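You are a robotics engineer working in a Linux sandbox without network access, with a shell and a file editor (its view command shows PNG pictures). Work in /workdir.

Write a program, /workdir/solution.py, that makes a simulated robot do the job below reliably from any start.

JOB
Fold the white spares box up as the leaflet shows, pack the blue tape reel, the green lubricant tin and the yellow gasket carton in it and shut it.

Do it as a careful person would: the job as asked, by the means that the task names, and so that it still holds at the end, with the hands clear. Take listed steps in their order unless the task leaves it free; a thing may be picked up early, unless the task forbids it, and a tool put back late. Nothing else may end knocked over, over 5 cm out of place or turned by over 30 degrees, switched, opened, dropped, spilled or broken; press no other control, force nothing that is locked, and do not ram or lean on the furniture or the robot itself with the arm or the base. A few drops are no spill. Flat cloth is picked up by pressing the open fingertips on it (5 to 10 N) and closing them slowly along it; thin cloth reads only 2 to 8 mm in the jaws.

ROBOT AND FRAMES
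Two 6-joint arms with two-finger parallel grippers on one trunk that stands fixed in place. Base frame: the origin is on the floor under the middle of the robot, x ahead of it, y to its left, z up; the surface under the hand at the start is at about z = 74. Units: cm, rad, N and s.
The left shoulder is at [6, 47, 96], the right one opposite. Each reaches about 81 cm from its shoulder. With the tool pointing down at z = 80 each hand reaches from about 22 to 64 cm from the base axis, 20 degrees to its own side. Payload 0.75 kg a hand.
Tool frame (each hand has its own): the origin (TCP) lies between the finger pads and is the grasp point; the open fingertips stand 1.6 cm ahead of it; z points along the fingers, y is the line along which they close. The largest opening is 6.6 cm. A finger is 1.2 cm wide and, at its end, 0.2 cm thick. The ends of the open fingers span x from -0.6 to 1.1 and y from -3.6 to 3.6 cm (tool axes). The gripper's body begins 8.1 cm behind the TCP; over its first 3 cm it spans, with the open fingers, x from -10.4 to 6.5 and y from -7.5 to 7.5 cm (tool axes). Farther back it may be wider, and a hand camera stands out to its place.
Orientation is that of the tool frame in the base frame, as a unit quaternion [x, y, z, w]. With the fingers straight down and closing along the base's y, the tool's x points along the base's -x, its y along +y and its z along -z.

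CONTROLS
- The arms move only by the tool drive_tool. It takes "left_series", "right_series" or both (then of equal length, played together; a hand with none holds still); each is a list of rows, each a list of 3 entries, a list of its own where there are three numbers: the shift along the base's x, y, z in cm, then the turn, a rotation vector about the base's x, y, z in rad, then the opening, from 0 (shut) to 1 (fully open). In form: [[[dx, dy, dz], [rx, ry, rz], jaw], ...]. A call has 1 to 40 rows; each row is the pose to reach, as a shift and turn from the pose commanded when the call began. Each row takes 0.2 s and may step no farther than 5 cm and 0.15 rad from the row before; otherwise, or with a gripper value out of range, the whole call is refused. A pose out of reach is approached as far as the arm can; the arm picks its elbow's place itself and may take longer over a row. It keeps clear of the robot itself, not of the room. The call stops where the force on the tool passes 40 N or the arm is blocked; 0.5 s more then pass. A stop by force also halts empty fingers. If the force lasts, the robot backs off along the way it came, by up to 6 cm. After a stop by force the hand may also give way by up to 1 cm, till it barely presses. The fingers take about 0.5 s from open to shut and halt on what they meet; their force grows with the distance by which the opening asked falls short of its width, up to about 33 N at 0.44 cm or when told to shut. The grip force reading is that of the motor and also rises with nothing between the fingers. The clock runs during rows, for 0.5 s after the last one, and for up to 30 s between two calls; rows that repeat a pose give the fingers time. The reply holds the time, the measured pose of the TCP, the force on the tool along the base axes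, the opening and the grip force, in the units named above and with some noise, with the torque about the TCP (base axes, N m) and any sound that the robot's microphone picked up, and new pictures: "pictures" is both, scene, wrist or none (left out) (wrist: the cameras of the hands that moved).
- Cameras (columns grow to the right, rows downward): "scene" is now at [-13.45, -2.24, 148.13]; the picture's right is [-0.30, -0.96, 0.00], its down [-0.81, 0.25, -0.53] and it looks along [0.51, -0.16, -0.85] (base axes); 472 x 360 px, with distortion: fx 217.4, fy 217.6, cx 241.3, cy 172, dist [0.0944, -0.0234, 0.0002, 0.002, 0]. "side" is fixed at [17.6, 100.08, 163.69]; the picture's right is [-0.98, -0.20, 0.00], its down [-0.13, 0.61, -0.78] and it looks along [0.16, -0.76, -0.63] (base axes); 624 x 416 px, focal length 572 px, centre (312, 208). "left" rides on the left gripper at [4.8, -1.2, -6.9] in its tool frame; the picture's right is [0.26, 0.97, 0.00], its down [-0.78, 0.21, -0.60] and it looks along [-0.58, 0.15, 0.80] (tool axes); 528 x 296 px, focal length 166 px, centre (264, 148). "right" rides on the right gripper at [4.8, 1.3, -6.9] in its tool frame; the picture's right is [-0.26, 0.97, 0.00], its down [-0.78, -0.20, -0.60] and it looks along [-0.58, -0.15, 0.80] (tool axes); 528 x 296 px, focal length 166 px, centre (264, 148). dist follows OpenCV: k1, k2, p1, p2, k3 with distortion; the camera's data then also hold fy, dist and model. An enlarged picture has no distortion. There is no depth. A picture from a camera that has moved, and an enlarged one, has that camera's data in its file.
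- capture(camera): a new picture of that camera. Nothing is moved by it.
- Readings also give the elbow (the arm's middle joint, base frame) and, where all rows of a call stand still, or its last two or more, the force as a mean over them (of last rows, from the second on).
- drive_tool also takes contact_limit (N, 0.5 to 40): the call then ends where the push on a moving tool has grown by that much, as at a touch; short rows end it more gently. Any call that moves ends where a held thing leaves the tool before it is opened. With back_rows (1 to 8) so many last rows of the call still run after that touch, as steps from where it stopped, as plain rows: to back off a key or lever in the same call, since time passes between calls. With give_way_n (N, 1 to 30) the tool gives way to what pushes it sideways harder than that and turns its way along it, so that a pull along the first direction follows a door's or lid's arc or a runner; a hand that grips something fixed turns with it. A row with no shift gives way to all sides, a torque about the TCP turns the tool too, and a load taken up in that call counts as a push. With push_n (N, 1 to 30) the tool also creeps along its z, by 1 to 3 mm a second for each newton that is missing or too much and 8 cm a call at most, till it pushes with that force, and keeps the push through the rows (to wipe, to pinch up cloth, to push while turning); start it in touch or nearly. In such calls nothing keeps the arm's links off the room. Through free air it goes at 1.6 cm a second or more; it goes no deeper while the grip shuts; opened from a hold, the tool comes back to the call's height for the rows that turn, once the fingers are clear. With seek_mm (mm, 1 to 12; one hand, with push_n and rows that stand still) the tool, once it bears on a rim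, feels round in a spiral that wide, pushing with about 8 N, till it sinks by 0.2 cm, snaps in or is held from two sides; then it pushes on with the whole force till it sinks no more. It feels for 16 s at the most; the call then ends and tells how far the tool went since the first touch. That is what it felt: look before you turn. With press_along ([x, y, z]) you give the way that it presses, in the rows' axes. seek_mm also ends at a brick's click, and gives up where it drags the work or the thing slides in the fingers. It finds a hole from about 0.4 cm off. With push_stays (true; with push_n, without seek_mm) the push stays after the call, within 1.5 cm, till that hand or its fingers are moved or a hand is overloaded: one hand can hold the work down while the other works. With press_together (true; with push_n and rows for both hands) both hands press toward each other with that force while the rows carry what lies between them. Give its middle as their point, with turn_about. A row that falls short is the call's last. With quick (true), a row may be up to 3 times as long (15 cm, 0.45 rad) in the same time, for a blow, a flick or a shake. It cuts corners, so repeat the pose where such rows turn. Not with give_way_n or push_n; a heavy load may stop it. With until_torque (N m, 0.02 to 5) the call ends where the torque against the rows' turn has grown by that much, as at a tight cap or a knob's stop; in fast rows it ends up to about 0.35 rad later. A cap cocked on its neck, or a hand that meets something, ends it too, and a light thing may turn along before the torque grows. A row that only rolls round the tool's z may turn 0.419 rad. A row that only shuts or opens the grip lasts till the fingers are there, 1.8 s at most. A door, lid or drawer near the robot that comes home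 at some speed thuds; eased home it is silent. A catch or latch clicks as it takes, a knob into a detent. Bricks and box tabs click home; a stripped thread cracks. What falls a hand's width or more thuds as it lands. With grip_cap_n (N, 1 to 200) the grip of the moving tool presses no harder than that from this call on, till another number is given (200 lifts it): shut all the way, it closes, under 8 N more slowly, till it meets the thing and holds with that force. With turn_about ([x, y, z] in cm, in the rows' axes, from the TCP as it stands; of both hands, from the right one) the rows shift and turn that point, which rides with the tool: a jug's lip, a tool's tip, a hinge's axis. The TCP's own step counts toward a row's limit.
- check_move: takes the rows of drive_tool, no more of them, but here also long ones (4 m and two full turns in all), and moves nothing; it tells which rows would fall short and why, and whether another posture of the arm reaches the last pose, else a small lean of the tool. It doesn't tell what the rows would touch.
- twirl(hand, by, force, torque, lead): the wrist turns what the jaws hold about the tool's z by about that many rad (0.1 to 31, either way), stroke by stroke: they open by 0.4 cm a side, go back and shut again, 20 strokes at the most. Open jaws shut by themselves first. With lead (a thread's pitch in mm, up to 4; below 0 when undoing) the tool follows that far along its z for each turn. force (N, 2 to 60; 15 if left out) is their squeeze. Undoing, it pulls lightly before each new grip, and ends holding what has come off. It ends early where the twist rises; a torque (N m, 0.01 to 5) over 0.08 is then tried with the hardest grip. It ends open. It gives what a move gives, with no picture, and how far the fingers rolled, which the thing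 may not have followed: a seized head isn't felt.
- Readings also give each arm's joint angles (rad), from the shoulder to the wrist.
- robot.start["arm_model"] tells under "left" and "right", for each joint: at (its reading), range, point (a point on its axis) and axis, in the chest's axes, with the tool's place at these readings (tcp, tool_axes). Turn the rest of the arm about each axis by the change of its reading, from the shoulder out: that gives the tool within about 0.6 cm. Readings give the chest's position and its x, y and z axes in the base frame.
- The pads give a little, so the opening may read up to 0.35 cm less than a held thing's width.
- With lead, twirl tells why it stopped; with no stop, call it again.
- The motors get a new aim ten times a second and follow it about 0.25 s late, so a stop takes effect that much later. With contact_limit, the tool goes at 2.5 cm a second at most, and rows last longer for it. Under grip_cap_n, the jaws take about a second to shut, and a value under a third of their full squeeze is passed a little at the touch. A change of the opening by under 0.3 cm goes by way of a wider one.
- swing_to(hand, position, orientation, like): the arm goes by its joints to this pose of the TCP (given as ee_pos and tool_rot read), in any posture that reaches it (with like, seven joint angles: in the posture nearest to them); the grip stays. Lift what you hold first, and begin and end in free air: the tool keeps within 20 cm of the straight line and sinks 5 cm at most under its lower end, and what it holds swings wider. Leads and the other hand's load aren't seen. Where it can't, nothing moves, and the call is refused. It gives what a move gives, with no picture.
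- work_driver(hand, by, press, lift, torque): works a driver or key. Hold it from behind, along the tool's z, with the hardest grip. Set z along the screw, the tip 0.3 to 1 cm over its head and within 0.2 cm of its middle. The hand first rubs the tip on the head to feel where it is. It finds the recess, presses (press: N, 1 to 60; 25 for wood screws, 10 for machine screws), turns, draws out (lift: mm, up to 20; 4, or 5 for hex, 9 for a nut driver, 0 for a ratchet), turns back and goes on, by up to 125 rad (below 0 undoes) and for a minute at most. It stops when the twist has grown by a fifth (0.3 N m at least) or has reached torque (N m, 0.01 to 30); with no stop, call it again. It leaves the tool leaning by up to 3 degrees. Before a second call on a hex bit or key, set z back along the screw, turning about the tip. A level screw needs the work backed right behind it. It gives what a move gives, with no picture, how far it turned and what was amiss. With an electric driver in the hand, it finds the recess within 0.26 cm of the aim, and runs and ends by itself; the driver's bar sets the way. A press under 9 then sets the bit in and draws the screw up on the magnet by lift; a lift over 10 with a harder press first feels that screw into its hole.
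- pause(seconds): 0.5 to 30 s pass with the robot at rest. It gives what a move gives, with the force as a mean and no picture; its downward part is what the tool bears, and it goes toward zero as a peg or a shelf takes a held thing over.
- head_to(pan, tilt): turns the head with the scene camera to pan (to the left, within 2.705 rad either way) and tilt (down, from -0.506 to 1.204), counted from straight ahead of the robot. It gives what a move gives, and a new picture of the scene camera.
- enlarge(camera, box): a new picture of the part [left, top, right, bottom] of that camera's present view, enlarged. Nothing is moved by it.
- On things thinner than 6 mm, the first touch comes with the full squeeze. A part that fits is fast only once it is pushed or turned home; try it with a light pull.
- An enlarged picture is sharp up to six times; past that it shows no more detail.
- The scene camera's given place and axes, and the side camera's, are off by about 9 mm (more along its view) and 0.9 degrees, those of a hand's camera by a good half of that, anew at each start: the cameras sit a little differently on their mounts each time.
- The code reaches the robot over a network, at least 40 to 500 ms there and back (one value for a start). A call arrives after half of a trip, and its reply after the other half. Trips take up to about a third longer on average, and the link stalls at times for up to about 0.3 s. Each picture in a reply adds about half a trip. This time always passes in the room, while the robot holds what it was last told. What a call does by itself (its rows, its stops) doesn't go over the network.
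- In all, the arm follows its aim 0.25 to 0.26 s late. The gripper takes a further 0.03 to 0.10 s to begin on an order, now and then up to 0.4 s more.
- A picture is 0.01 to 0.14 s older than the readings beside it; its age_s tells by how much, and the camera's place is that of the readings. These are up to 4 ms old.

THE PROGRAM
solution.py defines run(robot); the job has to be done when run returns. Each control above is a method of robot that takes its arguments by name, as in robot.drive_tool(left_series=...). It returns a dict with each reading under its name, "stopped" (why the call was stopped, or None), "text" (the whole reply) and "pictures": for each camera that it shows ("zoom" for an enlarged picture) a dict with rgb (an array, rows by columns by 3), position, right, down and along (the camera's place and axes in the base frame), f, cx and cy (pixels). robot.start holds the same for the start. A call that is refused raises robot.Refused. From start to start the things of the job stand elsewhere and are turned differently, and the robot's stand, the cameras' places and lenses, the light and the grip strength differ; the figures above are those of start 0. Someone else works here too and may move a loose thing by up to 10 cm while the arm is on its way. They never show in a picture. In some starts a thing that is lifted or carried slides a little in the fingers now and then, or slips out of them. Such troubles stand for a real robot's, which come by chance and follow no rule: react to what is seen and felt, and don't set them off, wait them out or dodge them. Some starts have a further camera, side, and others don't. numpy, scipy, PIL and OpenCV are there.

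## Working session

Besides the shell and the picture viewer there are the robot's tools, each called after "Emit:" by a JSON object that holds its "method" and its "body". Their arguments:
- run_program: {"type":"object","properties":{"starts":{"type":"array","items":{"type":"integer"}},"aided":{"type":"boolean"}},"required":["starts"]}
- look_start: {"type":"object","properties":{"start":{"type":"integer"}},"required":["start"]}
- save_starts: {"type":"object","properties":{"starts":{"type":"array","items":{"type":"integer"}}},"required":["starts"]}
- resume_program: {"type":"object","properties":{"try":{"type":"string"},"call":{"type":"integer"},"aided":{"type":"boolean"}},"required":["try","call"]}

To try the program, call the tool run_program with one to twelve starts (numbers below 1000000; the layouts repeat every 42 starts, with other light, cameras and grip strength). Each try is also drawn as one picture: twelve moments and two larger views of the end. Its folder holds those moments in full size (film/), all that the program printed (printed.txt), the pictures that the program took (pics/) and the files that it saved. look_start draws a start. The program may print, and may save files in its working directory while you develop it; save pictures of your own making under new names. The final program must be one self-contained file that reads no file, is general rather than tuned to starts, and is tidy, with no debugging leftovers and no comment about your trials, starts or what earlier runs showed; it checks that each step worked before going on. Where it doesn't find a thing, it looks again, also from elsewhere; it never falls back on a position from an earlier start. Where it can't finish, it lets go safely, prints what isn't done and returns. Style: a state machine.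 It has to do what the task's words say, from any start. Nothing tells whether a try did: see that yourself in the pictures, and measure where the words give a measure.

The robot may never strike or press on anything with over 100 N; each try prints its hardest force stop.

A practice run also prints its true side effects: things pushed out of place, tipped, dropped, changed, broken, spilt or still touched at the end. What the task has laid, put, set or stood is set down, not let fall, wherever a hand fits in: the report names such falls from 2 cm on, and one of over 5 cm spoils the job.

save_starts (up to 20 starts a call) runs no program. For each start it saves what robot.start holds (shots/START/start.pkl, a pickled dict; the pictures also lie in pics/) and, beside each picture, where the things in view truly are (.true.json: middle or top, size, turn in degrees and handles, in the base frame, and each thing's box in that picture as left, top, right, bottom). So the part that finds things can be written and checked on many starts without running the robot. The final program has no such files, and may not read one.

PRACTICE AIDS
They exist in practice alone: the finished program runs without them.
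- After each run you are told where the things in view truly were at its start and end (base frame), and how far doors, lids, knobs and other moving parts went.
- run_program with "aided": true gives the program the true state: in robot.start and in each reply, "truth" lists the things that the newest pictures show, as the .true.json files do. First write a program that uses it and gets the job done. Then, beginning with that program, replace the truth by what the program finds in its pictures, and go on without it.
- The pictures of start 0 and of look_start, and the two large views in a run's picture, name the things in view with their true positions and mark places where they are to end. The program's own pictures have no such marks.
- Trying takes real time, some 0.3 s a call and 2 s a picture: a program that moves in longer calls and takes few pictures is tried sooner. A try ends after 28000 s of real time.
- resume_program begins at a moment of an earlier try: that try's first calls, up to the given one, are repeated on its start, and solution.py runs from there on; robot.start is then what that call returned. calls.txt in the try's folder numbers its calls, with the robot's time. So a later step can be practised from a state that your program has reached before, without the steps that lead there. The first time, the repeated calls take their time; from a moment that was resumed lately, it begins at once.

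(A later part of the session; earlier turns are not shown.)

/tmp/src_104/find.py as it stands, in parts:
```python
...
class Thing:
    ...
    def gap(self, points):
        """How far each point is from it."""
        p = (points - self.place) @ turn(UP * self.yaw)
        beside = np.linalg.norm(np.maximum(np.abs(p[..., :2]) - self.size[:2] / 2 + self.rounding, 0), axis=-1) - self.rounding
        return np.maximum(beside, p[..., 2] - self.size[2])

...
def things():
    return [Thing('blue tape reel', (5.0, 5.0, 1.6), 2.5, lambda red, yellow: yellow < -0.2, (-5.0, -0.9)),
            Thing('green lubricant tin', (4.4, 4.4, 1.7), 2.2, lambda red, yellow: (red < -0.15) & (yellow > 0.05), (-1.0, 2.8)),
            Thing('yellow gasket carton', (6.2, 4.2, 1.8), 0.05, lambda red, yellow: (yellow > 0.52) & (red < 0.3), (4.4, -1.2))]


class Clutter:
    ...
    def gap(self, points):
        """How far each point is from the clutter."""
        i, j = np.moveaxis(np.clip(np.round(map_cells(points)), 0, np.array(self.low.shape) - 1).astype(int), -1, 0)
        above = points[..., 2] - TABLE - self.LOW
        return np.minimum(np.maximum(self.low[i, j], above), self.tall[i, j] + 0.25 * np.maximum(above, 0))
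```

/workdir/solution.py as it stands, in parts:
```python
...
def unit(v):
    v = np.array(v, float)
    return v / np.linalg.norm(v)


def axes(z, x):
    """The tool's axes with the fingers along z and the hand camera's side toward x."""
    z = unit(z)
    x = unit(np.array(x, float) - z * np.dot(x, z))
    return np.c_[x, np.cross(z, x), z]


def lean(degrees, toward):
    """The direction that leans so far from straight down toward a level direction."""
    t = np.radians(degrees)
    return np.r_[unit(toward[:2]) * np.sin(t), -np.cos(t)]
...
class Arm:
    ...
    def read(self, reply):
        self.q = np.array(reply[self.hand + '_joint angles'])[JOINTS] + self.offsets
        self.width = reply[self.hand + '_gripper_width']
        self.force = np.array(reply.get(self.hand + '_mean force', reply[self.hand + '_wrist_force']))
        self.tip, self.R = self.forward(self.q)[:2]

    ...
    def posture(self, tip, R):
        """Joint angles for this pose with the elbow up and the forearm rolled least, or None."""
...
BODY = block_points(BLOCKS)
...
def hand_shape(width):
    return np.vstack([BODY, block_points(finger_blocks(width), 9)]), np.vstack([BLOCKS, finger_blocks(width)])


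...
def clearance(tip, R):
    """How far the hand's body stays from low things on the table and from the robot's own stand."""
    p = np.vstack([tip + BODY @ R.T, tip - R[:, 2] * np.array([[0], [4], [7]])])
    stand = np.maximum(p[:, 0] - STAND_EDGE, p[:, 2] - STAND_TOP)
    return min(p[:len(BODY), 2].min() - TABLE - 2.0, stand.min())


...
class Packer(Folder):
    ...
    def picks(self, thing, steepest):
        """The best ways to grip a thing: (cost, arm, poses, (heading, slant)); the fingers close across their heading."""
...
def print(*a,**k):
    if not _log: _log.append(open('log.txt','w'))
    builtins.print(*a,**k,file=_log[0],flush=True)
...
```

View /workdir/runs/096_start58/film.png

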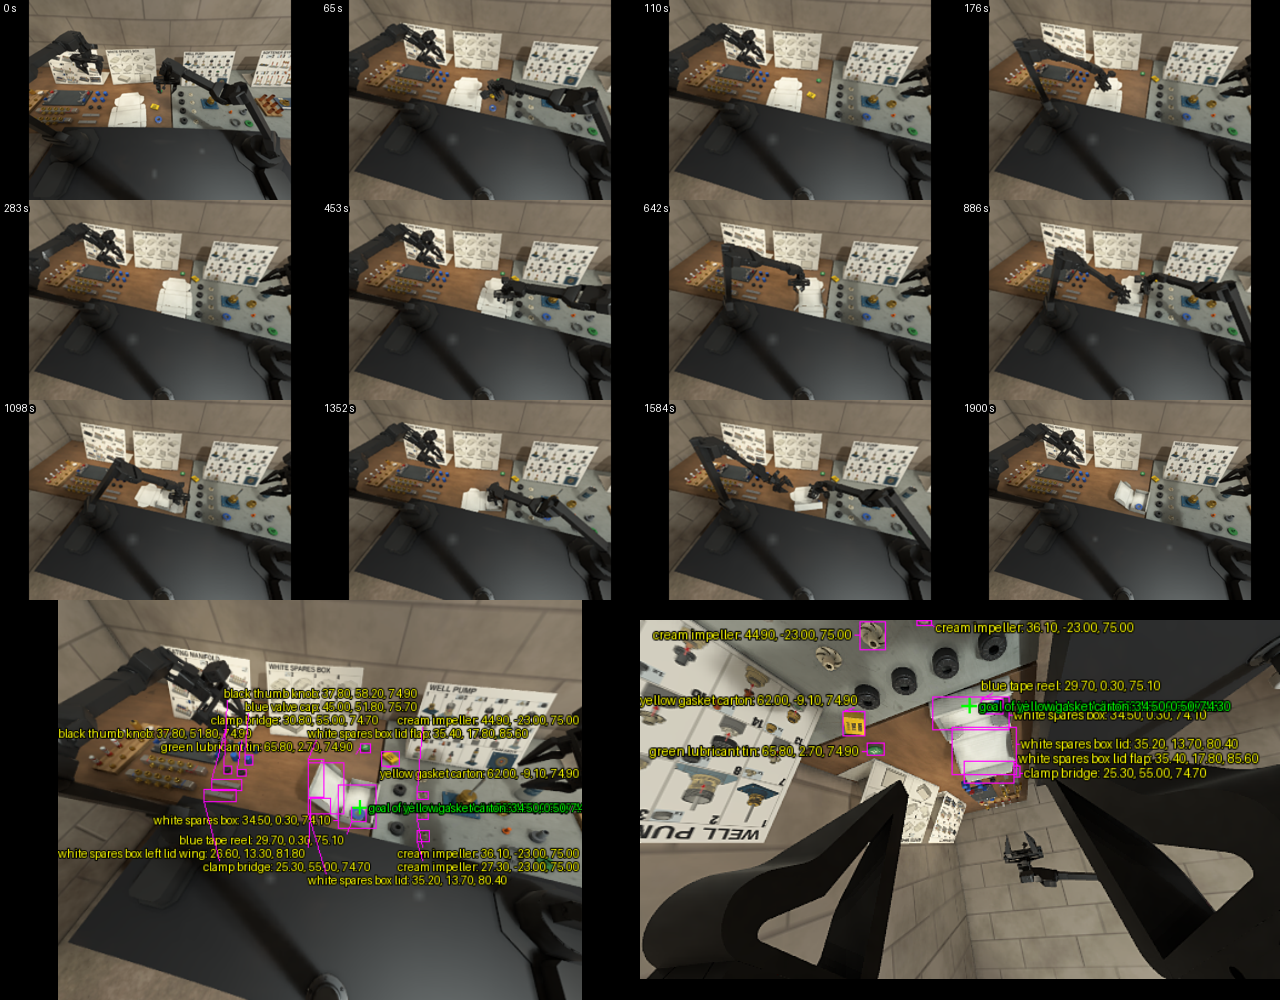

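```bash
cd /workdir; cat src/work.py; cat /tmp/t4.py
```

```text
# ---------------------------------------------------------------- working at the box
TOO_DEAR = 25.0      # what a move may cost in awkward postures and tight gaps


def straddle(out, tilt, side, sway=0, swing=0):
    """Tool axes with the finger on this side of the tool toward `out`, and higher than the other by the tilt.

    The hand sways about the line of the tips and swings about the upright (degrees)."""
    t, s, w = np.radians([tilt, sway, swing])
    y = out * np.cos(t) + UP * np.sin(t)
    z = turn(y * s) @ (out * np.sin(t) - UP * np.cos(t))
    return turn(UP * w) @ np.c_[np.cross(side * y, z), side * y, z]


def finger_at(point, R, finger, width=OPENING):
    """The pose in which the fingertip on this side is at the point."""
    return point - finger * width / 2 * R[:, 1], R


def back_off(pose, by):
    return pose[0] - by * pose[1][:, 2], pose[1]


def raised(pose, by):
    return pose[0] + by * UP, pose[1]


def lifted(posture, by):
    """The posture with the hand about so many cm higher, by the shoulder alone."""
    return posture - by * np.array([0, 0.02, 0, 0, 0, 0])


class Bench:
    """The robot together with what it knows of the box. Places are in the box frame unless named otherwise."""

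    def __init__(self, robot):
        self.robot = robot
        self.rig = Rig(robot)
        self.left, self.right = (self.rig.arms[h] for h in HANDS)
        self.box = self.cal = self.clutter = self.scene = None
        self.things, self.views, self.attempts, self.too_dear = things(), {}, Counter(), TOO_DEAR
        self.chance = np.random.default_rng(0)
        self.outcomes, self.fixed, self.stale = [], {}, False      # what the last step may have done to the creases; those that are fast

    def rest(self, arm):
        """The posture in which an arm is out of the way and its camera looks at the work place from the side."""
        side = 1 if arm is self.left else -1
        return arm.posture(np.array([32, 2 + 36 * side, 105.0]), axes(lean(39, [0.1, -side]), [-0.1, side, 0]))

    def park(self, *arms):
        for arm in arms or (self.left, self.right):
            if np.abs(arm.goal - self.rest(arm)).max() > 0.15:
                self.travel(arm, self.rest(arm), OPENING)

    def capture(self, arm):
        return self.robot.capture(camera=arm.hand)['pictures'][arm.hand]

    def enlarge(self, points, margin=10, camera='scene'):
        px, size = self.views[camera].project(points), np.array(self.views[camera].rgb.shape[1::-1])
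        low = np.clip(px.min(0) - margin, 0, size - 30)
        high = np.clip(px.max(0) + margin, low + 30, size)
        return self.robot.enlarge(camera=camera, box=[int(v) for v in (*low, *high)])['pictures']['zoom']

    def sights(self, points, margin, arms):
        """Close views of these points from the head and from the hands at rest."""
        views = [self.cal.scene_view(self.enlarge(points, margin))]
        for arm in arms:
            if arm.hand not in self.views:
                self.views[arm.hand] = arm.view(self.capture(arm))
            views.append(arm.view(self.enlarge(points, margin, arm.hand), slack=(1.0, 0.03)))
        return [Sight(view, self.clutter) for view in views]

    def look(self):
        """Finds the box's place and creases anew; where it is not as expected, it looks again, more widely and for any state."""
        self.park()
        best = (0.45, None, None)
        for margin, within, scattered in ((8, PUSHED, 0), (8, 2, 0), (20, 2, 60), (30, PUSHED, 60), (70, 24, 0)):
            wide = within > PUSHED
            points = np.vstack([self.box.copy().bend(outcome).outline() for outcome in [{}] + self.outcomes])
            loose = [h for h in HINGES if abs(self.box.angles[h]) > 5 and h not in self.fixed]
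            unsure = [h for h in HINGES if any(h in outcome for outcome in self.outcomes)] or loose
            outcomes = (self.outcomes + [{h: self.box.angles[h] for h in loose}] * wide
                        + [{h: self.chance.uniform(*RANGES[h[:4]]) for h in unsure} for _ in range(scattered)])
            sights = self.sights(points, margin, (self.left, self.right) if outcomes else ())
            box, share = track(self.box, sights, outcomes, loose, within)
            print('   track', within, scattered, round(share, 2))  #dev
            if np.linalg.norm(box.origin - self.box.origin) > 5 and not wide:
                self.box = box if share > 0.4 else self.box
            elif share > best[0]:
                best = (share, box, sights[0].view)
            if best[0] > 0.55:
                break
        if best[1] is None:
            raise Failed('the box is not to be made out')
        self.box, self.scene, self.outcomes, self.stale = *best[1:], [], False

    def calibrate(self):
        rig = self.rig
        self.park()
        self.views = {'scene': View(rig.take(self.robot.head_to(pan=0.25, tilt=0.95))['pictures']['scene'])}
        self.box, score = find_blank(self.views['scene'])
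        outline = np.c_[SAMPLES[:, 1:3], np.zeros(len(SAMPLES))]
        self.cal = cal = Calibration(rig, self.box, self.enlarge(self.box.world(outline)))
        cal.refine([0])
        for arm in rig.arms.values():
            mounts = []
            for q in cal.postures(arm, 5):
                rig.follow(arm, [q], step=3.5, hold=1, pictures='wrist')
                cal.add(arm, rig.reply['pictures'][arm.hand])
                if len(mounts) < 2:
                    pic = self.robot.enlarge(camera=arm.hand, box=[164, 60, 364, 172])['pictures']['zoom']
                    mount, share = camera_on_fingers(arm, pic)
                    if share > 0.85:
                        mounts.append(mount)
                        cal.fingers[arm.hand] = np.mean(mounts, 0)
                cal.refine([len(cal.shots) - 1])
            self.park(arm)
        report = cal.refine()
        print(report)  #dev

    # -- poses in the box frame
    def pose(self, tip, R=None):
        return self.box.world(tip), None if R is None else self.box.R @ R

    def tip(self, arm, finger=0):
        return self.box.local(arm.finger(finger))

    def other(self, arm):
        return self.right if arm is self.left else self.left

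    def gap(self, points, but=None):
        """How far points of the base frame are from the clutter and from the things that lie outside the box."""
        if self.clutter is None:
            return np.full(len(points), np.inf)
        others = [thing for thing in self.things if thing is not but and thing.place is not None and not thing.inside]
        return np.min([thing.gap(points) for thing in others + [self.clutter]], 0)

    def card_cost(self, *boxes):
        """What it costs to have the box lie like this, near the clutter or the robot's stand."""
        points = np.vstack([box.outline() for box in boxes])
        stand = np.maximum(points[:, 0] - STAND_EDGE + 2.0, TABLE + 3.0 - points[:, 2])
        return np.exp((1.2 - min(self.gap(points).min(), stand.min())) / 0.6)

    def hand_cost(self, poses, card, shape=HAND):
        """What it costs to have the hand in these poses, near the table, the stand, the clutter or the card's points."""
        poses = [self.pose(*pose) for pose in poses]
        around = self.gap(np.vstack([tip + shape @ R.T for tip, R in poses])).min()
        return np.exp((1.0 - min(around + 0.3, *(min(clearance(*pose), block_gap(card, pose)) for pose in poses))) / 0.35)

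    def arm_cost(self, arm, poses):
        """How badly the arm would do with these poses, and its postures in them."""
        path = [arm.posture(*self.pose(*poses[0]))]
        for pose in poses[1:]:
            path.append(None if path[-1] is None else arm.solve(*self.pose(*pose), path[-1]))
        if path[-1] is None:
            return np.inf, None
        q = np.array(path)
        margins = np.abs(arm.limits - q[..., None]).min(2) / [0.05, 0.06, 0.1, 0.2, 0.1, 0.3]
        costs = (3 * np.exp(-margins).sum(1) + np.exp((0.65 - q[:, 2]) / 0.15) + np.exp((0.3 - np.abs(q[:, 4])) / 0.1)
                 + (q[:, 3] / 2) ** 2)
        return costs.max() + 0.5 * np.abs(np.diff(q[:, 3])).sum(), q

    def rank(self, options, card, count=1, shape=HAND):
        """The cheapest of the options (cost, arm, poses, choice), each as (cost, arm, poses, choice, postures)."""
        options = sorted(((cost + self.hand_cost(poses, card, shape), *rest, poses, choice) for cost, *rest, poses, choice in options),
                         key=lambda o: o[0])
        best = []
        for cost, arm, poses, choice in options:
            if cost > (best[-1][0] if len(best) == count else self.too_dear):
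                break
            more, path = self.arm_cost(arm, poses)
            if cost + more < self.too_dear:
                best = sorted(best + [(cost + more, arm, poses, choice, path)], key=lambda o: o[0])[:count]
        return best

    def arm_gap(self, arm, q, width, other_q, other_width):
        """How far two arms in these postures stay apart."""
        a, b = arm.forward(q), self.other(arm).forward(other_q)
        forearms = [np.linspace(m[2][2], m[2][4], 9) for m in (a, b)]
        return min(hand_gap(a[:2], width, b[:2], other_width), block_gap(forearms[0], b[:2]) - 4, block_gap(forearms[1], a[:2]) - 4,
                   np.linalg.norm(forearms[0][:, None] - forearms[1], axis=2).min() - 8)

    def room(self, arm, q, width, card):
        """How far the arm in this posture stays from everything."""
        other, pose = self.other(arm), arm.forward(q)[:2]
        return min(clearance(*pose), block_gap(card, pose, np.vstack([BLOCKS, finger_blocks(width)])), pose[0][2] - TABLE - 2.5,
                   self.gap(pose[0] + HAND @ pose[1].T).min(), self.arm_gap(arm, q, width, other.q, other.width))

    def travel(self, arm, q, width=None):
        """Goes by the joints to a posture in free air, by way of higher ones if need be."""
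        width = arm.jaw * OPENING if width is None else width
        card = self.box.outline() if self.box else np.zeros((1, 3))
        wide = max(width, arm.width)

        ways = [[q]] + [[lifted(arm.goal, by), lifted(q, by), q] for by in (5, 10, 18)]
        ways += [[lifted(arm.goal, by), self.rest(arm), lifted(q, by), q] for by in (0, 10)]
        needed = min(1.5, self.room(arm, q, wide, card) - 0.3, self.room(arm, arm.goal, wide, card) - 0.3)
        best = (-np.inf, None)
        for way in ways:
            stops = [arm.goal] + way
            room = min(self.room(arm, p, wide, card) for a, b in zip(stops, stops[1:])
                       for p in np.linspace(a, b, int(np.abs(b - a).max() / 0.1) + 2))
            best = max(best, (room, way), key=lambda b: b[0])
            if room >= needed:
                break
        if best[0] < 0.8: print('   travel via', len(best[1]), round(best[0], 1), round(needed, 1))  #dev
        stopped = self.rig.follow(arm, best[1], step=3.5, width=width, push=np.zeros(3), hold=1)
        self.rig.anchor(arm)
        if stopped:
            raise Failed(f'the {arm.hand} hand met something on its way')

    def go(self, arm, *poses, **options):
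        return self.rig.move(arm, *[self.pose(*pose) for pose in poses], **options)

    def trace(self, arm, poses, widths=None, pushes=None, **options):
        """Goes through poses that lie close together, each with its opening and push."""
        path = [arm.goal]
        for pose in poses:
            path.append(self.rig.line(arm, [self.pose(*pose)], path[-1])[-1])
        return self.rig.follow(arm, path[1:], width=widths, push=None if pushes is None else pushes @ self.box.R.T, **options)

    def together(self, *moves):
        """Takes each (arm, pose, push) a short way at the same time."""
        return self.rig.play({arm: self.rig.rows(arm, self.rig.line(arm, [self.pose(*pose)]), arm.jaw * OPENING, self.box.R @ push, 0.5)
                              for arm, pose, push in moves})

    def bear(self, arm, force, finger=0, **options):
        return self.rig.bear(arm, self.box.R @ np.array(force, float), finger, **options)

    def leave(self, arm, by=6.0):
        """Draws the hand back along its fingers and up; where the wrist allows no more, the shoulder lifts it."""
        self.rig.anchor(arm)
        path, back = [arm.goal], -arm.R[:, 2]
        with suppress(Failed):
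            for place in np.linspace(0.5 * (UP + back), by * (0.6 * UP + 0.7 * back), 5):
                path += self.rig.line(arm, [(arm.tip + place, None)], path[-1])
        short = (arm.tip + by * (0.6 * UP + 0.7 * back) - arm.forward(path[-1])[0])[2]
        self.rig.follow(arm, path[1:] + [lifted(path[-1], short)], step=2, push=np.zeros(3))
import sys,types,glob,os,json,pickle,time
src=open('/workdir/solution.py').read(); os.chdir('/tmp'); m=types.ModuleType('sol'); sys.modules['sol']=m; exec(src,m.__dict__)
import builtins; m.print=builtins.print
d='/workdir/runs/095_start0'
s,_=pickle.load(open(f'{d}/ck0940.pkl','rb')); s.clutter,s.zone,sc=pickle.load(open(d+'/base.pkl','rb'))
print({k:round(v) for k,v in s.box.angles.items()}); print(m.folded(s.box.angles,'flap',0,22.8,0),m.folded(s.box.angles,'flap',0,22.8,0.28),m.folded(s.box.angles,'lid',0,12.6,-0.1))
print(next(s.nudge()))
```

```bash
cd /workdir; cat src/arm.py; sed -n 29,40p runs/096_start58/log.txt | cut -c1-250
```

```text
# ---------------------------------------------------------------- arms
JOINTS = [0, 1, 3, 4, 5, 6]
STIFFNESS = np.array([43, 265, 227, 10.4, 37, 10.4]) * 100      # of the joints, N cm / rad
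FRICTION = np.array([4, 10, 6, 3, 2.4, 5.5]) / 1000             # how far a moving joint trails its command, rad
WEIGHT, WEIGHT_BACK = 9.3, 20.6                                 # the hand sags under this load, so far behind its tips


class Arm:
    """One arm: its kinematics, what was last commanded, and how its readings differ from the truth."""

    def __init__(self, start, hand):
        model = start['arm_model'][hand]
        chest, origin = np.array(start['chest axes']).T, np.array(start['chest position'])
        self.hand = hand
        self.home = np.array(model['at'])[JOINTS]
        self.limits = np.array(model['range'])[JOINTS] + [0.04, -0.04]
        self.points = np.array(model['point'])[JOINTS] @ chest.T + origin
        self.axes = np.array([unit(chest @ a) for a in np.array(model['axis'])[JOINTS]])
        self.R0 = Rot.from_matrix(chest @ np.array(model['tool_axes']).T).as_matrix()
        self.p0 = chest @ model['tcp'] + origin + self.R0 @ TIP
        self.offsets = np.zeros(6)      # true joint angles less their readings
        self.mount = np.zeros(6)        # true hand camera less its given place, in tool axes
        self.read(start)
        self.jaw = min(1.0, self.width / OPENING)
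        self.restart()

    def read(self, reply):
        self.q = np.array(reply[self.hand + '_joint angles'])[JOINTS] + self.offsets
        self.width = reply[self.hand + '_gripper_width']
        self.force = np.array(reply.get(self.hand + '_mean force', reply[self.hand + '_wrist_force']))
        self.tip, self.R = self.forward(self.q)[:2]

    def restart(self):
        """Begins anew from the measured pose, in which the hand is taken to bear on nothing."""
        self.goal = self.q.copy()
        self.trail = np.zeros(6)
        self.push, self.pushing = np.zeros(3), 0
        self.sent = self.command(self.q)

    def torques(self, q, force, at):
        return self.jacobian(q).T @ np.r_[force, np.cross(self.forward(q)[1] @ at, force)]

    def command(self, q, width=0.0, pushing=True):
        """The joint angles to command, so that the hand is at the true posture q and the finger `pushing` pushes."""
        load = self.torques(q, self.push * pushing, [0, self.pushing * width / 2, 0]) + self.torques(q, [0, 0, WEIGHT], [0, 0, -WEIGHT_BACK])
        return q - self.offsets + self.trail * FRICTION + load / STIFFNESS

    def advance(self, q):
        self.trail = np.clip(self.trail + (q - self.goal) / 0.002, -1, 1)
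        self.goal = q.copy()

    def forward(self, q):
        """Fingertip place, tool axes, and the joints' places and axes."""
        R, t, points, dirs = np.eye(3), np.zeros(3), [], []
        for point, axis, angle in zip(self.points, self.axes, q - self.home):
            points.append(R @ point + t)
            dirs.append(R @ axis)
            step = turn(axis * angle)
            t, R = t + R @ (point - step @ point), R @ step
        return R @ self.p0 + t, R @ self.R0, np.array(points), np.array(dirs)

    def jacobian(self, q):
        tip, _, points, dirs = self.forward(q)
        return np.r_[np.cross(dirs, tip - points).T, dirs.T]

    def solve(self, tip, R, seed):
        """Joint angles near the seed for this pose, or None."""
        q = np.array(seed, float)
        for _ in range(50):
            p, S, points, dirs = self.forward(q)
            error = np.r_[tip - p, 20 * rotvec(R @ S.T)]
            if np.linalg.norm(error) < 0.02:
                return q
            J = np.r_[np.cross(dirs, p - points).T, 20 * dirs.T]
            step = np.linalg.solve(J.T @ J + 0.5 * np.eye(6), J.T @ error)
            q = np.clip(q + step * min(1, 0.4 / np.abs(step).max()), *self.limits.T)
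        return None

    def strain(self, tip, R, seed):
        """Joint angles for a place at the edge of the reach, with the tool leaning a little from R, or None."""
        q = np.array(seed, float)
        low, high = self.limits.T.copy()
        low[2] = max(low[2], min(0.3, q[2]))
        for _ in range(60):
            p, S = self.forward(q)[:2]
            error, J = np.r_[tip - p, 2 * rotvec(R @ S.T)], self.jacobian(q) * np.repeat([1, 2], 3)[:, None]
            way = J.T @ error
            J[:, ((q <= low) & (way < 0)) | ((q >= high) & (way > 0))] = 0
            q = np.clip(q + np.linalg.solve(J.T @ J + 4 * np.eye(6), J.T @ error), low, high)
        return q if np.linalg.norm(error[:3]) < 0.2 and np.linalg.norm(error[3:]) < 0.5 else None

    def posture(self, tip, R):
        """Joint angles for this pose with the elbow up and the forearm rolled least, or None."""
        wrist = tip - R[:, 2] * np.linalg.norm(self.p0 - self.points[4]) - self.points[1]
        if np.linalg.norm(wrist) > 60.0:
            return None
        was = self.points[4] - self.points[1]
        seed = np.array([0, 0.6, 1.3, 0, 1.0, 0])
        seed[0] = self.home[0] + self.axes[0, 2] * (np.arctan2(wrist[1], wrist[0]) - np.arctan2(was[1], was[0]))
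        S, dirs = self.forward(seed)[1::2]
        x = S.T @ R[:, 0]
        seed[5] = np.clip(np.arctan2(x[1], x[0]) * np.sign(dirs[5] @ S[:, 2]), -2.9, 2.9)
        return self.solve(tip, R, seed)

    def finger(self, side):
        """The tip of the finger on the tool's +y (1) or -y (-1) side."""
        return self.tip + side * self.width / 2 * self.R[:, 1]

    def view(self, pic, q=None, slack=(0.12, 0.005), offsets=None):
        """The hand camera's picture, placed where the camera truly is."""
        q = self.q if q is None else q
        tip, R = self.forward(q)[:2]
        read_tip, read_R = self.forward(q - self.offsets)[:2]
        view = View(pic, slack, tip)
        mount = turn(self.mount[3:])
        view.R = R @ mount @ read_R.T @ view.R
        view.eye = tip + R @ (self.mount[:3] + mount @ read_R.T @ (view.eye - read_tip))
        return view


class Rig:
    """Both arms. Moves are given as true joint angles."""

    def __init__(self, robot):
        self.robot = robot
        self.arms = {hand: Arm(robot.start, hand) for hand in HANDS}
        self.reply, self.clicks = robot.start, 0

    def take(self, reply):
        self.reply = reply
        self.clicks += sum(line.count('click') for line in reply.get('text', '').splitlines() if line.startswith('heard'))
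        for arm in self.arms.values():
            arm.read(reply)
        return reply

    def play(self, series, **options):
        """Plays {arm: [(joint angles to command, jaw), ...]}; returns why it was stopped, or None."""
        count = max(len(rows) for rows in series.values())
        series = {arm: (rows + rows[-1:] * count)[:count] for arm, rows in series.items()}
        for _ in range(count // 40 + 6):
            for arm, rows in series.items():
                tip0, R0 = arm.forward(arm.sent)[:2]
                out = []
                for q, jaw in rows[:40]:
                    tip, R = arm.forward(q)[:2]
                    shift = tip - tip0 - (R - R0) @ TIP
                    out.append([shift.tolist(), rotvec(R @ R0.T).tolist(), float(np.clip(jaw, 0, 1))])
                options[arm.hand + '_series'] = out
                arm.sent, arm.jaw = q.copy(), jaw
            stopped = self.take(self.robot.drive_tool(**options))['stopped']
            slipped = re.search(r'row (\d+).*left the tool', stopped or '')
            if stopped and not slipped:
                break
            for arm, rows in series.items():
                series[arm] = rows[max(int(slipped[1]), 1) - 1 if slipped else 40:]
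                if slipped or 'approached as far' in self.reply['text']:
                    arm.sent = arm.command(arm.q, arm.width, pushing=not slipped)
                    series[arm][:0] = [(q, jaw) for first, jaw in series[arm][:1] for q in np.linspace(arm.sent, first, 5)[1:-1]]
            if not any(series.values()):
                return None
        for arm in self.arms.values():
            if arm in series or 'force' in stopped:
                arm.restart()
        return stopped

    def rows(self, arm, path, widths, pushes, step, hold=0):
        """Rows (joint angles to command, jaw) through true postures, none much longer than `step`."""
        def split(q0, q1, size):
            (p0, R0), (p1, R1) = arm.forward(q0)[:2], arm.forward(q1)[:2]
            n = int(np.ceil(max(np.linalg.norm(p1 - p0) / size, np.linalg.norm(rotvec(R1 @ R0.T)) / min(0.11, 0.06 * size),
                                np.abs(q1 - q0).max() / min(0.1, 0.06 * size), 1)))
            return [q0 + (q1 - q0) * i / n for i in range(1, n + 1)]

        rows = [(arm.sent, arm.jaw)]
        for waypoint, width, arm.push in zip(path, np.broadcast_to(widths, len(path)), np.broadcast_to(pushes, (len(path), 3))):
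            commands, was = [rows[-1][0]], rows[-1][1] * OPENING
            for q in split(arm.goal, waypoint, step):
                arm.advance(q)
                commands += split(commands[-1], arm.command(q, width or arm.width), step + 0.5)
            stages = max(1, int(abs(width - was) / 0.5))      # the jaw is quicker than the arm, so it follows in stages
            shares = np.floor(np.linspace(0, stages, len(commands))[1:]) / stages
            rows += [(c, (was + share * (width - was)) / OPENING) for c, share in zip(commands[1:], shares)]
        return rows[1:] + rows[-1:] * hold

    def line(self, arm, poses, seed=None):
        """True joint angles along straight lines through these (tip, R); R may be None to keep it."""
        q = arm.goal if seed is None else seed
        out = []
        for tip, R in poses:
            p0, R0 = arm.forward(q)[:2]
            R = R0 if R is None else R
            spin = rotvec(R @ R0.T)
            n = int(np.ceil(max(np.linalg.norm(tip - p0) / 2.0, np.linalg.norm(spin) / 0.1, 1)))
            for i in range(1, n + 1):
                goal = (p0 + (tip - p0) * i / n, turn(spin * i / n) @ R0, q)
                q = arm.solve(*goal)
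                q = arm.strain(*goal) if q is None else q
                if q is None:
                    raise Failed(f'the {arm.hand} hand cannot reach {np.round(tip, 1)}')
                out.append(q)
        return out

    def follow(self, arm, path, step=1.0, width=None, push=None, hold=0, **options):
        """Goes through true joint angles; the opening to ask and the push are one for all or one for each."""
        rows = self.rows(arm, path, arm.jaw * OPENING if width is None else width, arm.push if push is None else push, step, hold)
        return self.play({arm: rows}, **options)

    def move(self, arm, *poses, **options):
        return self.follow(arm, self.line(arm, poses), **options)

    def shift(self, arm, by, **options):
        return self.move(arm, (arm.forward(arm.goal)[0] + by, None), **options)

    def anchor(self, arm):
        """Takes the measured posture for the goal of the command that stands."""
        arm.goal = arm.q.copy()
        arm.sent = arm.command(arm.q, arm.width)

    def settle(self, arm, within=0.12, tries=3):
        """Leads the command on till the fingertips are at their goal."""
        goal = arm.goal
        tip, R = arm.forward(goal)[:2]
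        for _ in range(tries):
            if max(np.linalg.norm(tip - arm.tip), 8 * np.linalg.norm(rotvec(R @ arm.R.T))) < within:
                return True
            self.anchor(arm)
            self.follow(arm, [goal])
        return False

    def grip(self, arm, width, hold=1, **options):
        return self.follow(arm, [arm.goal], width=width, hold=hold, **options)

    def bear(self, arm, force, finger=0, **options):
        """Lets the fingertips, or the one on this side, push with this force where they are."""
        arm.trail = np.clip(arm.trail + arm.torques(arm.goal, force - arm.push, np.zeros(3)) / STIFFNESS / FRICTION, -1, 1)
        arm.push, arm.pushing = np.array(force, float), finger
        return self.follow(arm, [arm.goal], **options)
== clear call 67 t 146 real 112 spot [ 30.   27.9 -81.    0. ]
   move green lubricant tin left 17.0 [56.9   5.05 74.07] -> [47.   -2.5  74.07] spin -0.19 [ 0.31 -0.27 -0.91]
   thing green lubricant tin [56.24  4.52 74.07] [0.14] err [ 0.03 -0.41] 0 local [27.21 22.22  0.  ]
 l [27.2  22.1   0.27] goal [27.32 22.31  0.52] F [-3. -3.  2.] w 0.0 ff 1.2
Could not clear the work place: the green lubricant tin was not gripped
   track 11 0 1.0
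   see 80 ([30.3, 27.7, 74.1], -81.0, 0) 
   VISION err [ 0.  -0.  -0.2  0. ] {} 0s
== clear call 80 t 170 real 129 spot [ 30.   27.9 -81.    0. ]
== sides call 82 t 170 real 130 spot [ 30.   27.9 -81.    0. ]
      price [ 35.     5.   -81.02   0.  ] 9.3
      price [ 35.     5.   -81.02   0.  ] 2.5
```

```bash
cd /workdir; cat > /tmp/t5.py <<'E'
import sys,types,glob,os,json,pickle,time
import numpy as np
src=open('/workdir/solution.py').read(); os.chdir('/tmp'); m=types.ModuleType('sol'); sys.modules['sol']=m; exec(src,m.__dict__)
import builtins; m.print=builtins.print
d='/workdir/runs/096_start58'
s,_=pickle.load(open(f'{d}/ck0946.pkl','rb')); s.clutter,s.zone,sc=pickle.load(open(d+'/base.pkl','rb'))
t=s.things[1]; print(t.place, s.things[2].place)
for a in (s.left,s.right):
    print(a.points, np.linalg.norm(a.points[2]-a.points[1]), np.linalg.norm(a.points[4]-a.points[2]), np.linalg.norm(a.p0-a.points[4]), a.limits.T)
    for slant in (24,34,44,50,54,60):
        tw=m.unit((t.place-a.points[0])*[1,1,0])
        for side in (1,-1):
            R=m.axes(m.lean(slant,tw),side*tw); tip=t.place+0.5*m.UP
            q=a.posture(tip,R)
            print(a.hand,slant,side,q,m.clearance(tip,R), s.gap(tip+m.BODY@R.T).min(), s.gap(tip+m.hand_shape(6.4)[0]@R.T,t).min())
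s.too_dear=225
for p in s.picks(t,44): print(round(p[0],1),p[1].hand,p[3])
import cv2
print([k for k in vars(s.clutter)])
E
python3 /tmp/t5.py; cat src/find.py | sed -n 1,175p
```

```text
[65.77  2.93 74.07] [61.96 -8.69 74.07]
[[  6.    46.99  91.21]
 [  6.    46.99  96.01]
 [ 12.35  46.28 125.92]
 [ 32.22  44.05 126.04]
 [ 42.16  42.94 126.1 ]
 [ 41.93  42.98 115.63]] 30.584876981933405 29.997068190074838 21.576632775495305 [[-3.01 -1.78  0.07 -3.01 -1.79 -3.01]
 [ 3.01  1.18  3.07  3.01  2.16  3.01]]
left 24 1 None 4.841866983317615 2.967350283110784 1.399999976158142
left 24 -1 None 4.571672120291922 2.967350283110784 1.399999976158142
left 34 1 None 2.28448119670324 3.5970975804796814 1.6476749181747437
left 34 -1 None 2.6625842579358476 3.5970975804796814 1.6476749181747437
left 44 1 None -0.41832773268947676 4.299224853515625 1.8976749181747437
left 44 -1 None 0.5496155333600683 4.299224853515625 1.8976749181747437
left 50 1 None -2.27013908308669 4.676168964738798 1.9976749420166016
left 50 -1 None -0.7513019181109115 4.676168964738798 1.9976749420166016
left 54 1 None -3.500840344281187 4.250592143485923 2.196899890899658
left 54 -1 None -1.6236196264713527 4.250592143485923 2.196899890899658
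left 60 1 None -5.326149536997235 4.75 2.397675037384033
left 60 -1 None -2.929035219967261 4.75 2.397675037384033
[[  6.   -47.01  91.2 ]
 [  6.   -47.01  96.01]
 [ 19.55 -25.58 113.12]
 [ 30.09  -8.9  116.37]
 [ 35.36  -0.56 118.  ]
 [ 35.22  -0.77 107.53]] 30.58757100523021 29.996181423641247 21.57779759800378 [[-3.01 -1.78  0.07 -3.01 -1.79 -3.01]
 [ 3.01  1.18  3.07  3.01  2.16  3.01]]
right 24 1 None 4.841866983317615 3.4418669833176154 3.4418669833176154
right 24 -1 None 4.571672120291922 4.7055150492035525 3.517561120471041
right 34 1 None 2.28448119670324 1.233328909982609 1.233328909982609
right 34 -1 None 2.6625842579358476 2.7964271868474784 2.6763507550462977
right 44 1 None -0.41832773268947676 0.0 0.0
right 44 -1 None 0.5496155333600541 1.551781425345436 1.551781425345436
right 50 1 None -2.27013908308669 0.0 0.0
right 50 -1 None -0.7513019181109115 1.2347867596888373 1.2347867596888373
right 54 1 None -3.500840344281187 0.0 0.0
right 54 -1 None -1.6236196264713527 0.5030918872834946 0.5030918872834946
right 60 1 None -5.326149536997235 0.0 0.0
right 60 -1 None -2.929035219967261 0.0 0.0
['seen', 'wood_edge', 'tall', 'low']


# ---------------------------------------------------------------- finding things on the table
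MAP_X, MAP_Y, MAP_STEP = (5.0, 80.0), (-45.0, 65.0), 0.25
STAND_EDGE, STAND_TOP = 19.5, 85.5


def map_points(height):
    x, y = np.meshgrid(np.arange(*MAP_X, MAP_STEP), np.arange(*MAP_Y, MAP_STEP), indexing='ij')
    return np.dstack([x, y, np.full_like(x, height)])


def map_cells(points):
    return (np.asarray(points)[..., :2] - [MAP_X[0], MAP_Y[0]]) / MAP_STEP


def disc(diameter):
    return cv2.getStructuringElement(cv2.MORPH_ELLIPSE, (int(diameter / MAP_STEP) | 1,) * 2)


def morph(mask, how, diameter):
    return cv2.morphologyEx(mask.astype(np.uint8), how, disc(diameter)) > 0


def distances(mask):
    return cv2.distanceTransform((~mask).astype(np.uint8), cv2.DIST_L2, 5) * MAP_STEP


def find_blank(view):
    """The flat blank, as the turn and place at which its outline best parts white from table brown."""
    px = view.project(map_points(TABLE + CARD))
    light, brown = view.sample(view.light, px), view.sample(view.brown, px)
    seen = view.inside(px)
    white_level = np.percentile(light[seen], 95)
    white = (light > white_level - 0.45) & seen
    table = (brown > np.median(brown[white]) + 0.25) & ~white & seen
    half = int(30 / MAP_STEP)
    white, table = (np.pad(m.astype(np.float32), half) for m in (white, table))
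    best = (-np.inf,)
    for yaw in np.radians(np.arange(-180, 180, 4)):
        shape = np.zeros((2 * half + 1,) * 2, np.uint8)
        for _, _, _, outline in PANELS.values():
            corners = np.array(outline) @ turn([0, 0, yaw])[:2, :2].T / MAP_STEP + half
            cv2.fillPoly(shape, [np.round(corners[:, ::-1]).astype(np.int32)], 1)
        ring = (cv2.dilate(shape, np.ones((13, 13), np.uint8)) - shape).astype(np.float32)
        shape = shape.astype(np.float32)
        score = (cv2.matchTemplate(white, 0.3 * shape - ring, cv2.TM_CCORR)
                 + cv2.matchTemplate(table, ring - 1.5 * shape, cv2.TM_CCORR))
        i, j = np.unravel_index(np.argmax(score), score.shape)
        if score[i, j] > best[0]:
            best = (score[i, j], MAP_X[0] + i * MAP_STEP, MAP_Y[0] + j * MAP_STEP, yaw)
    return Box([best[1], best[2], TABLE], best[3]), best[0] * MAP_STEP ** 2


class Thing:
    """One of the things to pack: a flat block with rounded corners, told by its colour. Its place is under its middle."""

    def __init__(self, name, size, rounding, colour, slot):
        self.name, self.size, self.rounding, self.colour, self.slot = name, np.array(size), rounding, colour, np.array(slot)
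        self.round, self.radius = rounding > 1, np.mean(size[:2]) / 2 + (rounding < 1)
        self.place, self.yaw, self.inside = None, 0.0, False

    def solid(self, place, yaw):
        """Points round its lower and upper rim."""
        a = np.linspace(0, 2 * np.pi, 32, endpoint=False) + 0.1
        out = np.c_[np.cos(a), np.sin(a)]
        rim = np.sign(out) * (self.size[:2] / 2 - self.rounding) + self.rounding * out
        return np.vstack([np.c_[rim, np.full(len(a), h)] for h in (0, self.size[2])]) @ turn(UP * yaw).T + place

    def gap(self, points):
        """How far each point is from it."""
        p = (points - self.place) @ turn(UP * self.yaw)
        beside = np.linalg.norm(np.maximum(np.abs(p[..., :2]) - self.size[:2] / 2 + self.rounding, 0), axis=-1) - self.rounding
        return np.maximum(beside, p[..., 2] - self.size[2])

    def pixels(self, view):
        return cv2.morphologyEx(self.colour(*view.hues()).astype(np.uint8), cv2.MORPH_OPEN, np.ones((2, 2), np.uint8), anchor=(0, 0))

    def guesses(self, view, mask, near, within):
        """The places and turns at which its top best covers the pixels of its colour."""
        points = map_points(TABLE + 0.8 * self.size[2])
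        px = view.project(points)
        top = morph((view.sample(mask, px) > 0) & view.inside(px), cv2.MORPH_CLOSE, 1.0).astype(np.float32)
        cells = MAP_STEP * np.dstack([*np.mgrid[-22:23, -22:23], np.full((45, 45), -99)])
        probe, scores = copy(self), []
        yaws = [0.0] if self.round else np.radians(np.arange(0, 180, 15))
        for probe.place, probe.yaw in product([np.zeros(3)], yaws):
            gap = probe.gap(cells)
            kernel = (gap < 0) - 1.0 * ((gap > 0.7) & (gap < 1.7))
            scores.append(cv2.filter2D(top, -1, kernel / np.sum(gap < 0)))
        score = np.max(scores, 0) * (np.linalg.norm(points[..., :2] - near[:2], axis=2) < within)
        for _ in range(4):
            cell = np.unravel_index(np.argmax(score), score.shape)
            if score[cell] < 0.3:
                return
            yield points[cell] * [1, 1, 0], yaws[np.argmax([s[cell] for s in scores])]
            score[np.linalg.norm(points - points[cell], axis=2) < 3] = 0

    def match(self, view, mask, place, yaw):
        """Moves its outline onto that of the coloured patch there: (misfit in cm, place, turn)."""
        window = np.zeros(mask.shape, np.uint8)
        grown = place + (self.solid(place, yaw) - place) * [1.3, 1.3, 1]
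        cv2.fillConvexPoly(window, cv2.convexHull(np.round(view.project(grown)).astype(np.int32)), 1)
        patch = np.argwhere(mask & window)[:, ::-1]
        if len(patch) < 20:
            return np.inf, place, yaw
        a = np.linspace(0, 2 * np.pi, 36, endpoint=False)
        ways = np.array([np.cos(a), np.sin(a)])
        scale = np.linalg.norm(place - view.eye) / view.f[0]

        def reach(x):
            return scale * (view.project(self.solid(np.r_[x[:2], place[2]], x[2])) @ ways).max(0)

        seen, x = scale * ((patch @ ways).max(0) + 0.5), np.r_[place[:2], yaw]
        for _ in range(10):
            miss = seen - reach(x)
            miss -= np.clip(np.median(miss[:18] + miss[18:]) / 2, -scale, 0)      # a blurred rim loses its colour
            J = np.array([reach(x + 0.02 * e) - reach(x - 0.02 * e) for e in np.eye(3)]).T / 0.04
            weight = 1 / (1 + (miss / 0.15) ** 2)
            x += np.linalg.solve(J.T @ (J * weight[:, None]) + 0.3 * np.eye(3), J.T @ (weight * miss))
        return np.mean(np.minimum(np.abs(miss), 0.8)), np.r_[x[:2], place[2]], x[2]

    def find(self, view, box, near, within):
        """Looks for it within so many cm of a place; tells whether it was found."""
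        mask = self.pixels(view)
        found = [self.match(view, mask, place + (box.origin[2] + CARD * box.holds(place)) * UP, yaw)
                 for place, yaw in self.guesses(view, mask, near, within)]
        misfit, place, yaw = min(found, key=lambda f: f[0], default=(np.inf, None, 0))
        self.misfits = [round(float(f[0]), 2) for f in found]  #dev
        if misfit < 0.3:
            self.place, self.yaw, self.inside = place, yaw, box.holds(place)
        return misfit < 0.3


def things():
    return [Thing('blue tape reel', (5.0, 5.0, 1.6), 2.5, lambda red, yellow: yellow < -0.2, (-5.0, -0.9)),
            Thing('green lubricant tin', (4.4, 4.4, 1.7), 2.2, lambda red, yellow: (red < -0.15) & (yellow > 0.05), (-1.0, 2.8)),
            Thing('yellow gasket carton', (6.2, 4.2, 1.8), 0.05, lambda red, yellow: (yellow > 0.52) & (red < 0.3), (4.4, -1.2))]


class Clutter:
    """What else stands on the table. Small things count as low; large ones, such as the leaflet, as rising steeply from their rim."""
    LOW = 3.4

    def __init__(self, view, box, things):
        points = map_points(TABLE)
        px = view.project(points)
        light, red, yellow = (view.sample(image, px) for image in (view.light, *view.hues()))
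        hidden = STAND_EDGE + (STAND_EDGE - view.eye[0]) * (STAND_TOP - TABLE) / (view.eye[2] - STAND_TOP)
        self.seen = view.inside(px) & (points[..., 0] > hidden)
        own = np.zeros(light.shape, np.uint8)
        for solid in [box.world(np.c_[p[3], np.zeros(len(p[3]))]) for p in PANELS.values()] + [t.solid(t.place, t.yaw) for t in things]:
            cv2.fillConvexPoly(own, cv2.convexHull(np.round(map_cells(view.on_table(solid))[:, ::-1]).astype(np.int32)), 1)
        known = self.seen & ~morph(own, cv2.MORPH_DILATE, 2.2)
        wood = (red > 0.09) & (yellow > 0.03) & (yellow < 0.5)
        near = known & (points[..., 0] < 58)
        grey_bench = (wood & near).sum(0) < 0.3 * near.sum(0)
        self.wood_edge = MAP_Y[0] + MAP_STEP * np.argmax(np.cumsum(np.where(grey_bench, 1, -1) * near.any(0)))
        light, red, yellow = (image - np.where(grey_bench, *(np.median(image[near & side]) if np.any(near & side) else 0 for side in (grey_bench, wood)))
                              for image in (light, red, yellow))
        rough = cv2.morphologyEx(light, cv2.MORPH_GRADIENT, disc(0.75))
        free = np.where(grey_bench, (np.hypot(red, yellow) < 0.075) & (light < 0.35) & (rough < 0.13), wood & (rough < 0.24)) & (light > -0.8)
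        seam = morph(np.tile(grey_bench, (len(light), 1)), cv2.MORPH_GRADIENT, 3)
        taken = morph(known & ~seam & ~morph(free | ~known, cv2.MORPH_OPEN, 2.25), cv2.MORPH_OPEN, 1.75)
        large = morph(taken, cv2.MORPH_OPEN, 9)
        self.tall = distances(large) - np.minimum(distances(~large), 6)
        first = int(map_cells([hidden, 0])[0]) + 1
        taken[:first] = taken[first:first + int(6 / MAP_STEP)].any(0)
        self.low = distances(taken)

    def gap(self, points):
        """How far each point is from the clutter."""
        i, j = np.moveaxis(np.clip(np.round(map_cells(points)), 0, np.array(self.low.shape) - 1).astype(int), -1, 0)
        above = points[..., 2] - TABLE - self.LOW
        return np.minimum(np.maximum(self.low[i, j], above), self.tall[i, j] + 0.25 * np.maximum(above, 0))
```

```bash
cd /workdir; for d in runs/096_*; do echo "## $d"; awk '/^== /{st=$2} /Could not|STOP|GROSS|jammed|lifted/{print st": "substr($0,index($0,$1) ,0) $0}' $d/log.txt | grep -v "left the tool" | sed 's/\[[-0-9. ]*\] \[[-0-9. ]*\] \[[-0-9. ]*\] \[[-0-9. ]*\]//g' | cut -c1-200 | uniq -c | head -12; done
```

```text
## runs/096_start44
      1 front: lifted r [-2.97 -5.03  3.86] [-2.98 -3.7   3.09] goal [-3.1  -4.76  2.28] F [-4. -9. 10.] w 1.54 ff 32.9
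      1 close: Could not shut the lid: FORCED
      1 close:    VISION GROSS [ 0.1 -0.   0.3  0. ] {'back': -17, 'top': -6, 'inner': 6} 2s
## runs/096_start45
## runs/096_start46
      1 front: lifted r [-3.02 -4.74  3.79] [-3.01 -3.62  3.32] goal [-3.12 -4.89  1.8 ] F [-4. -7. 11.] w 1.21 ff 32.8
## runs/096_start5
      1 front: lifted r [-2.59 -5.17  2.74] [-2.59 -4.09  2.42] goal [-3.07 -4.83  1.71] F [-7. -9.  7.] w 1.13 ff 22.5
## runs/096_start51
      1 sides:    STOP 223 stopped in row 4 (left hand): the force on the tool passed its limit at 40 N (the readings are from after the 
## runs/096_start53
      1 close: Could not shut the lid: FORCED
## runs/096_start58
      1 clear: Could not clear the work place: the green lubricant tin was not gripped
      1 front: lifted r [-2.72 -5.42  3.25] [-2.72 -3.42  2.65] goal [-3.3  -4.85  1.55] F [-5. -6.  9.] w 2.08 ff 20.0
      1 front: lifted r [-3.24 -5.21  2.6 ] [-3.24 -3.82  1.92] goal [-3.38 -4.03  2.15] F [-5. -6.  9.] w 1.55 ff 14.2
     19 pack: Could not pack the things: no hand can reach to move the green lubricant tin
## runs/096_start65
## runs/096_start69
## runs/096_start73
## runs/096_start76
      1 clear: Could not clear the work place: the yellow gasket carton is not where it was
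      1 wings:    STOP 854 stopped in row 4 (left hand): the force on the tool passed its limit at 40 N (the readings are from after the 
      1 pack: Could not pack the things: the blue tape reel slipped out of the fingers
      1 close: Could not shut the lid: FORCED
## runs/096_start8
      1 sides:    STOP 205 stopped in row 3 (left hand): the force on the tool passed its limit at 47 N (the readings are from after the 
      1 front: lifted r [-3.04 -5.41  2.52] [-3.06 -4.19  2.14] goal [-3.3 -5.1  1.7] F [-3. -9.  6.] w 1.28 ff 16.3
```

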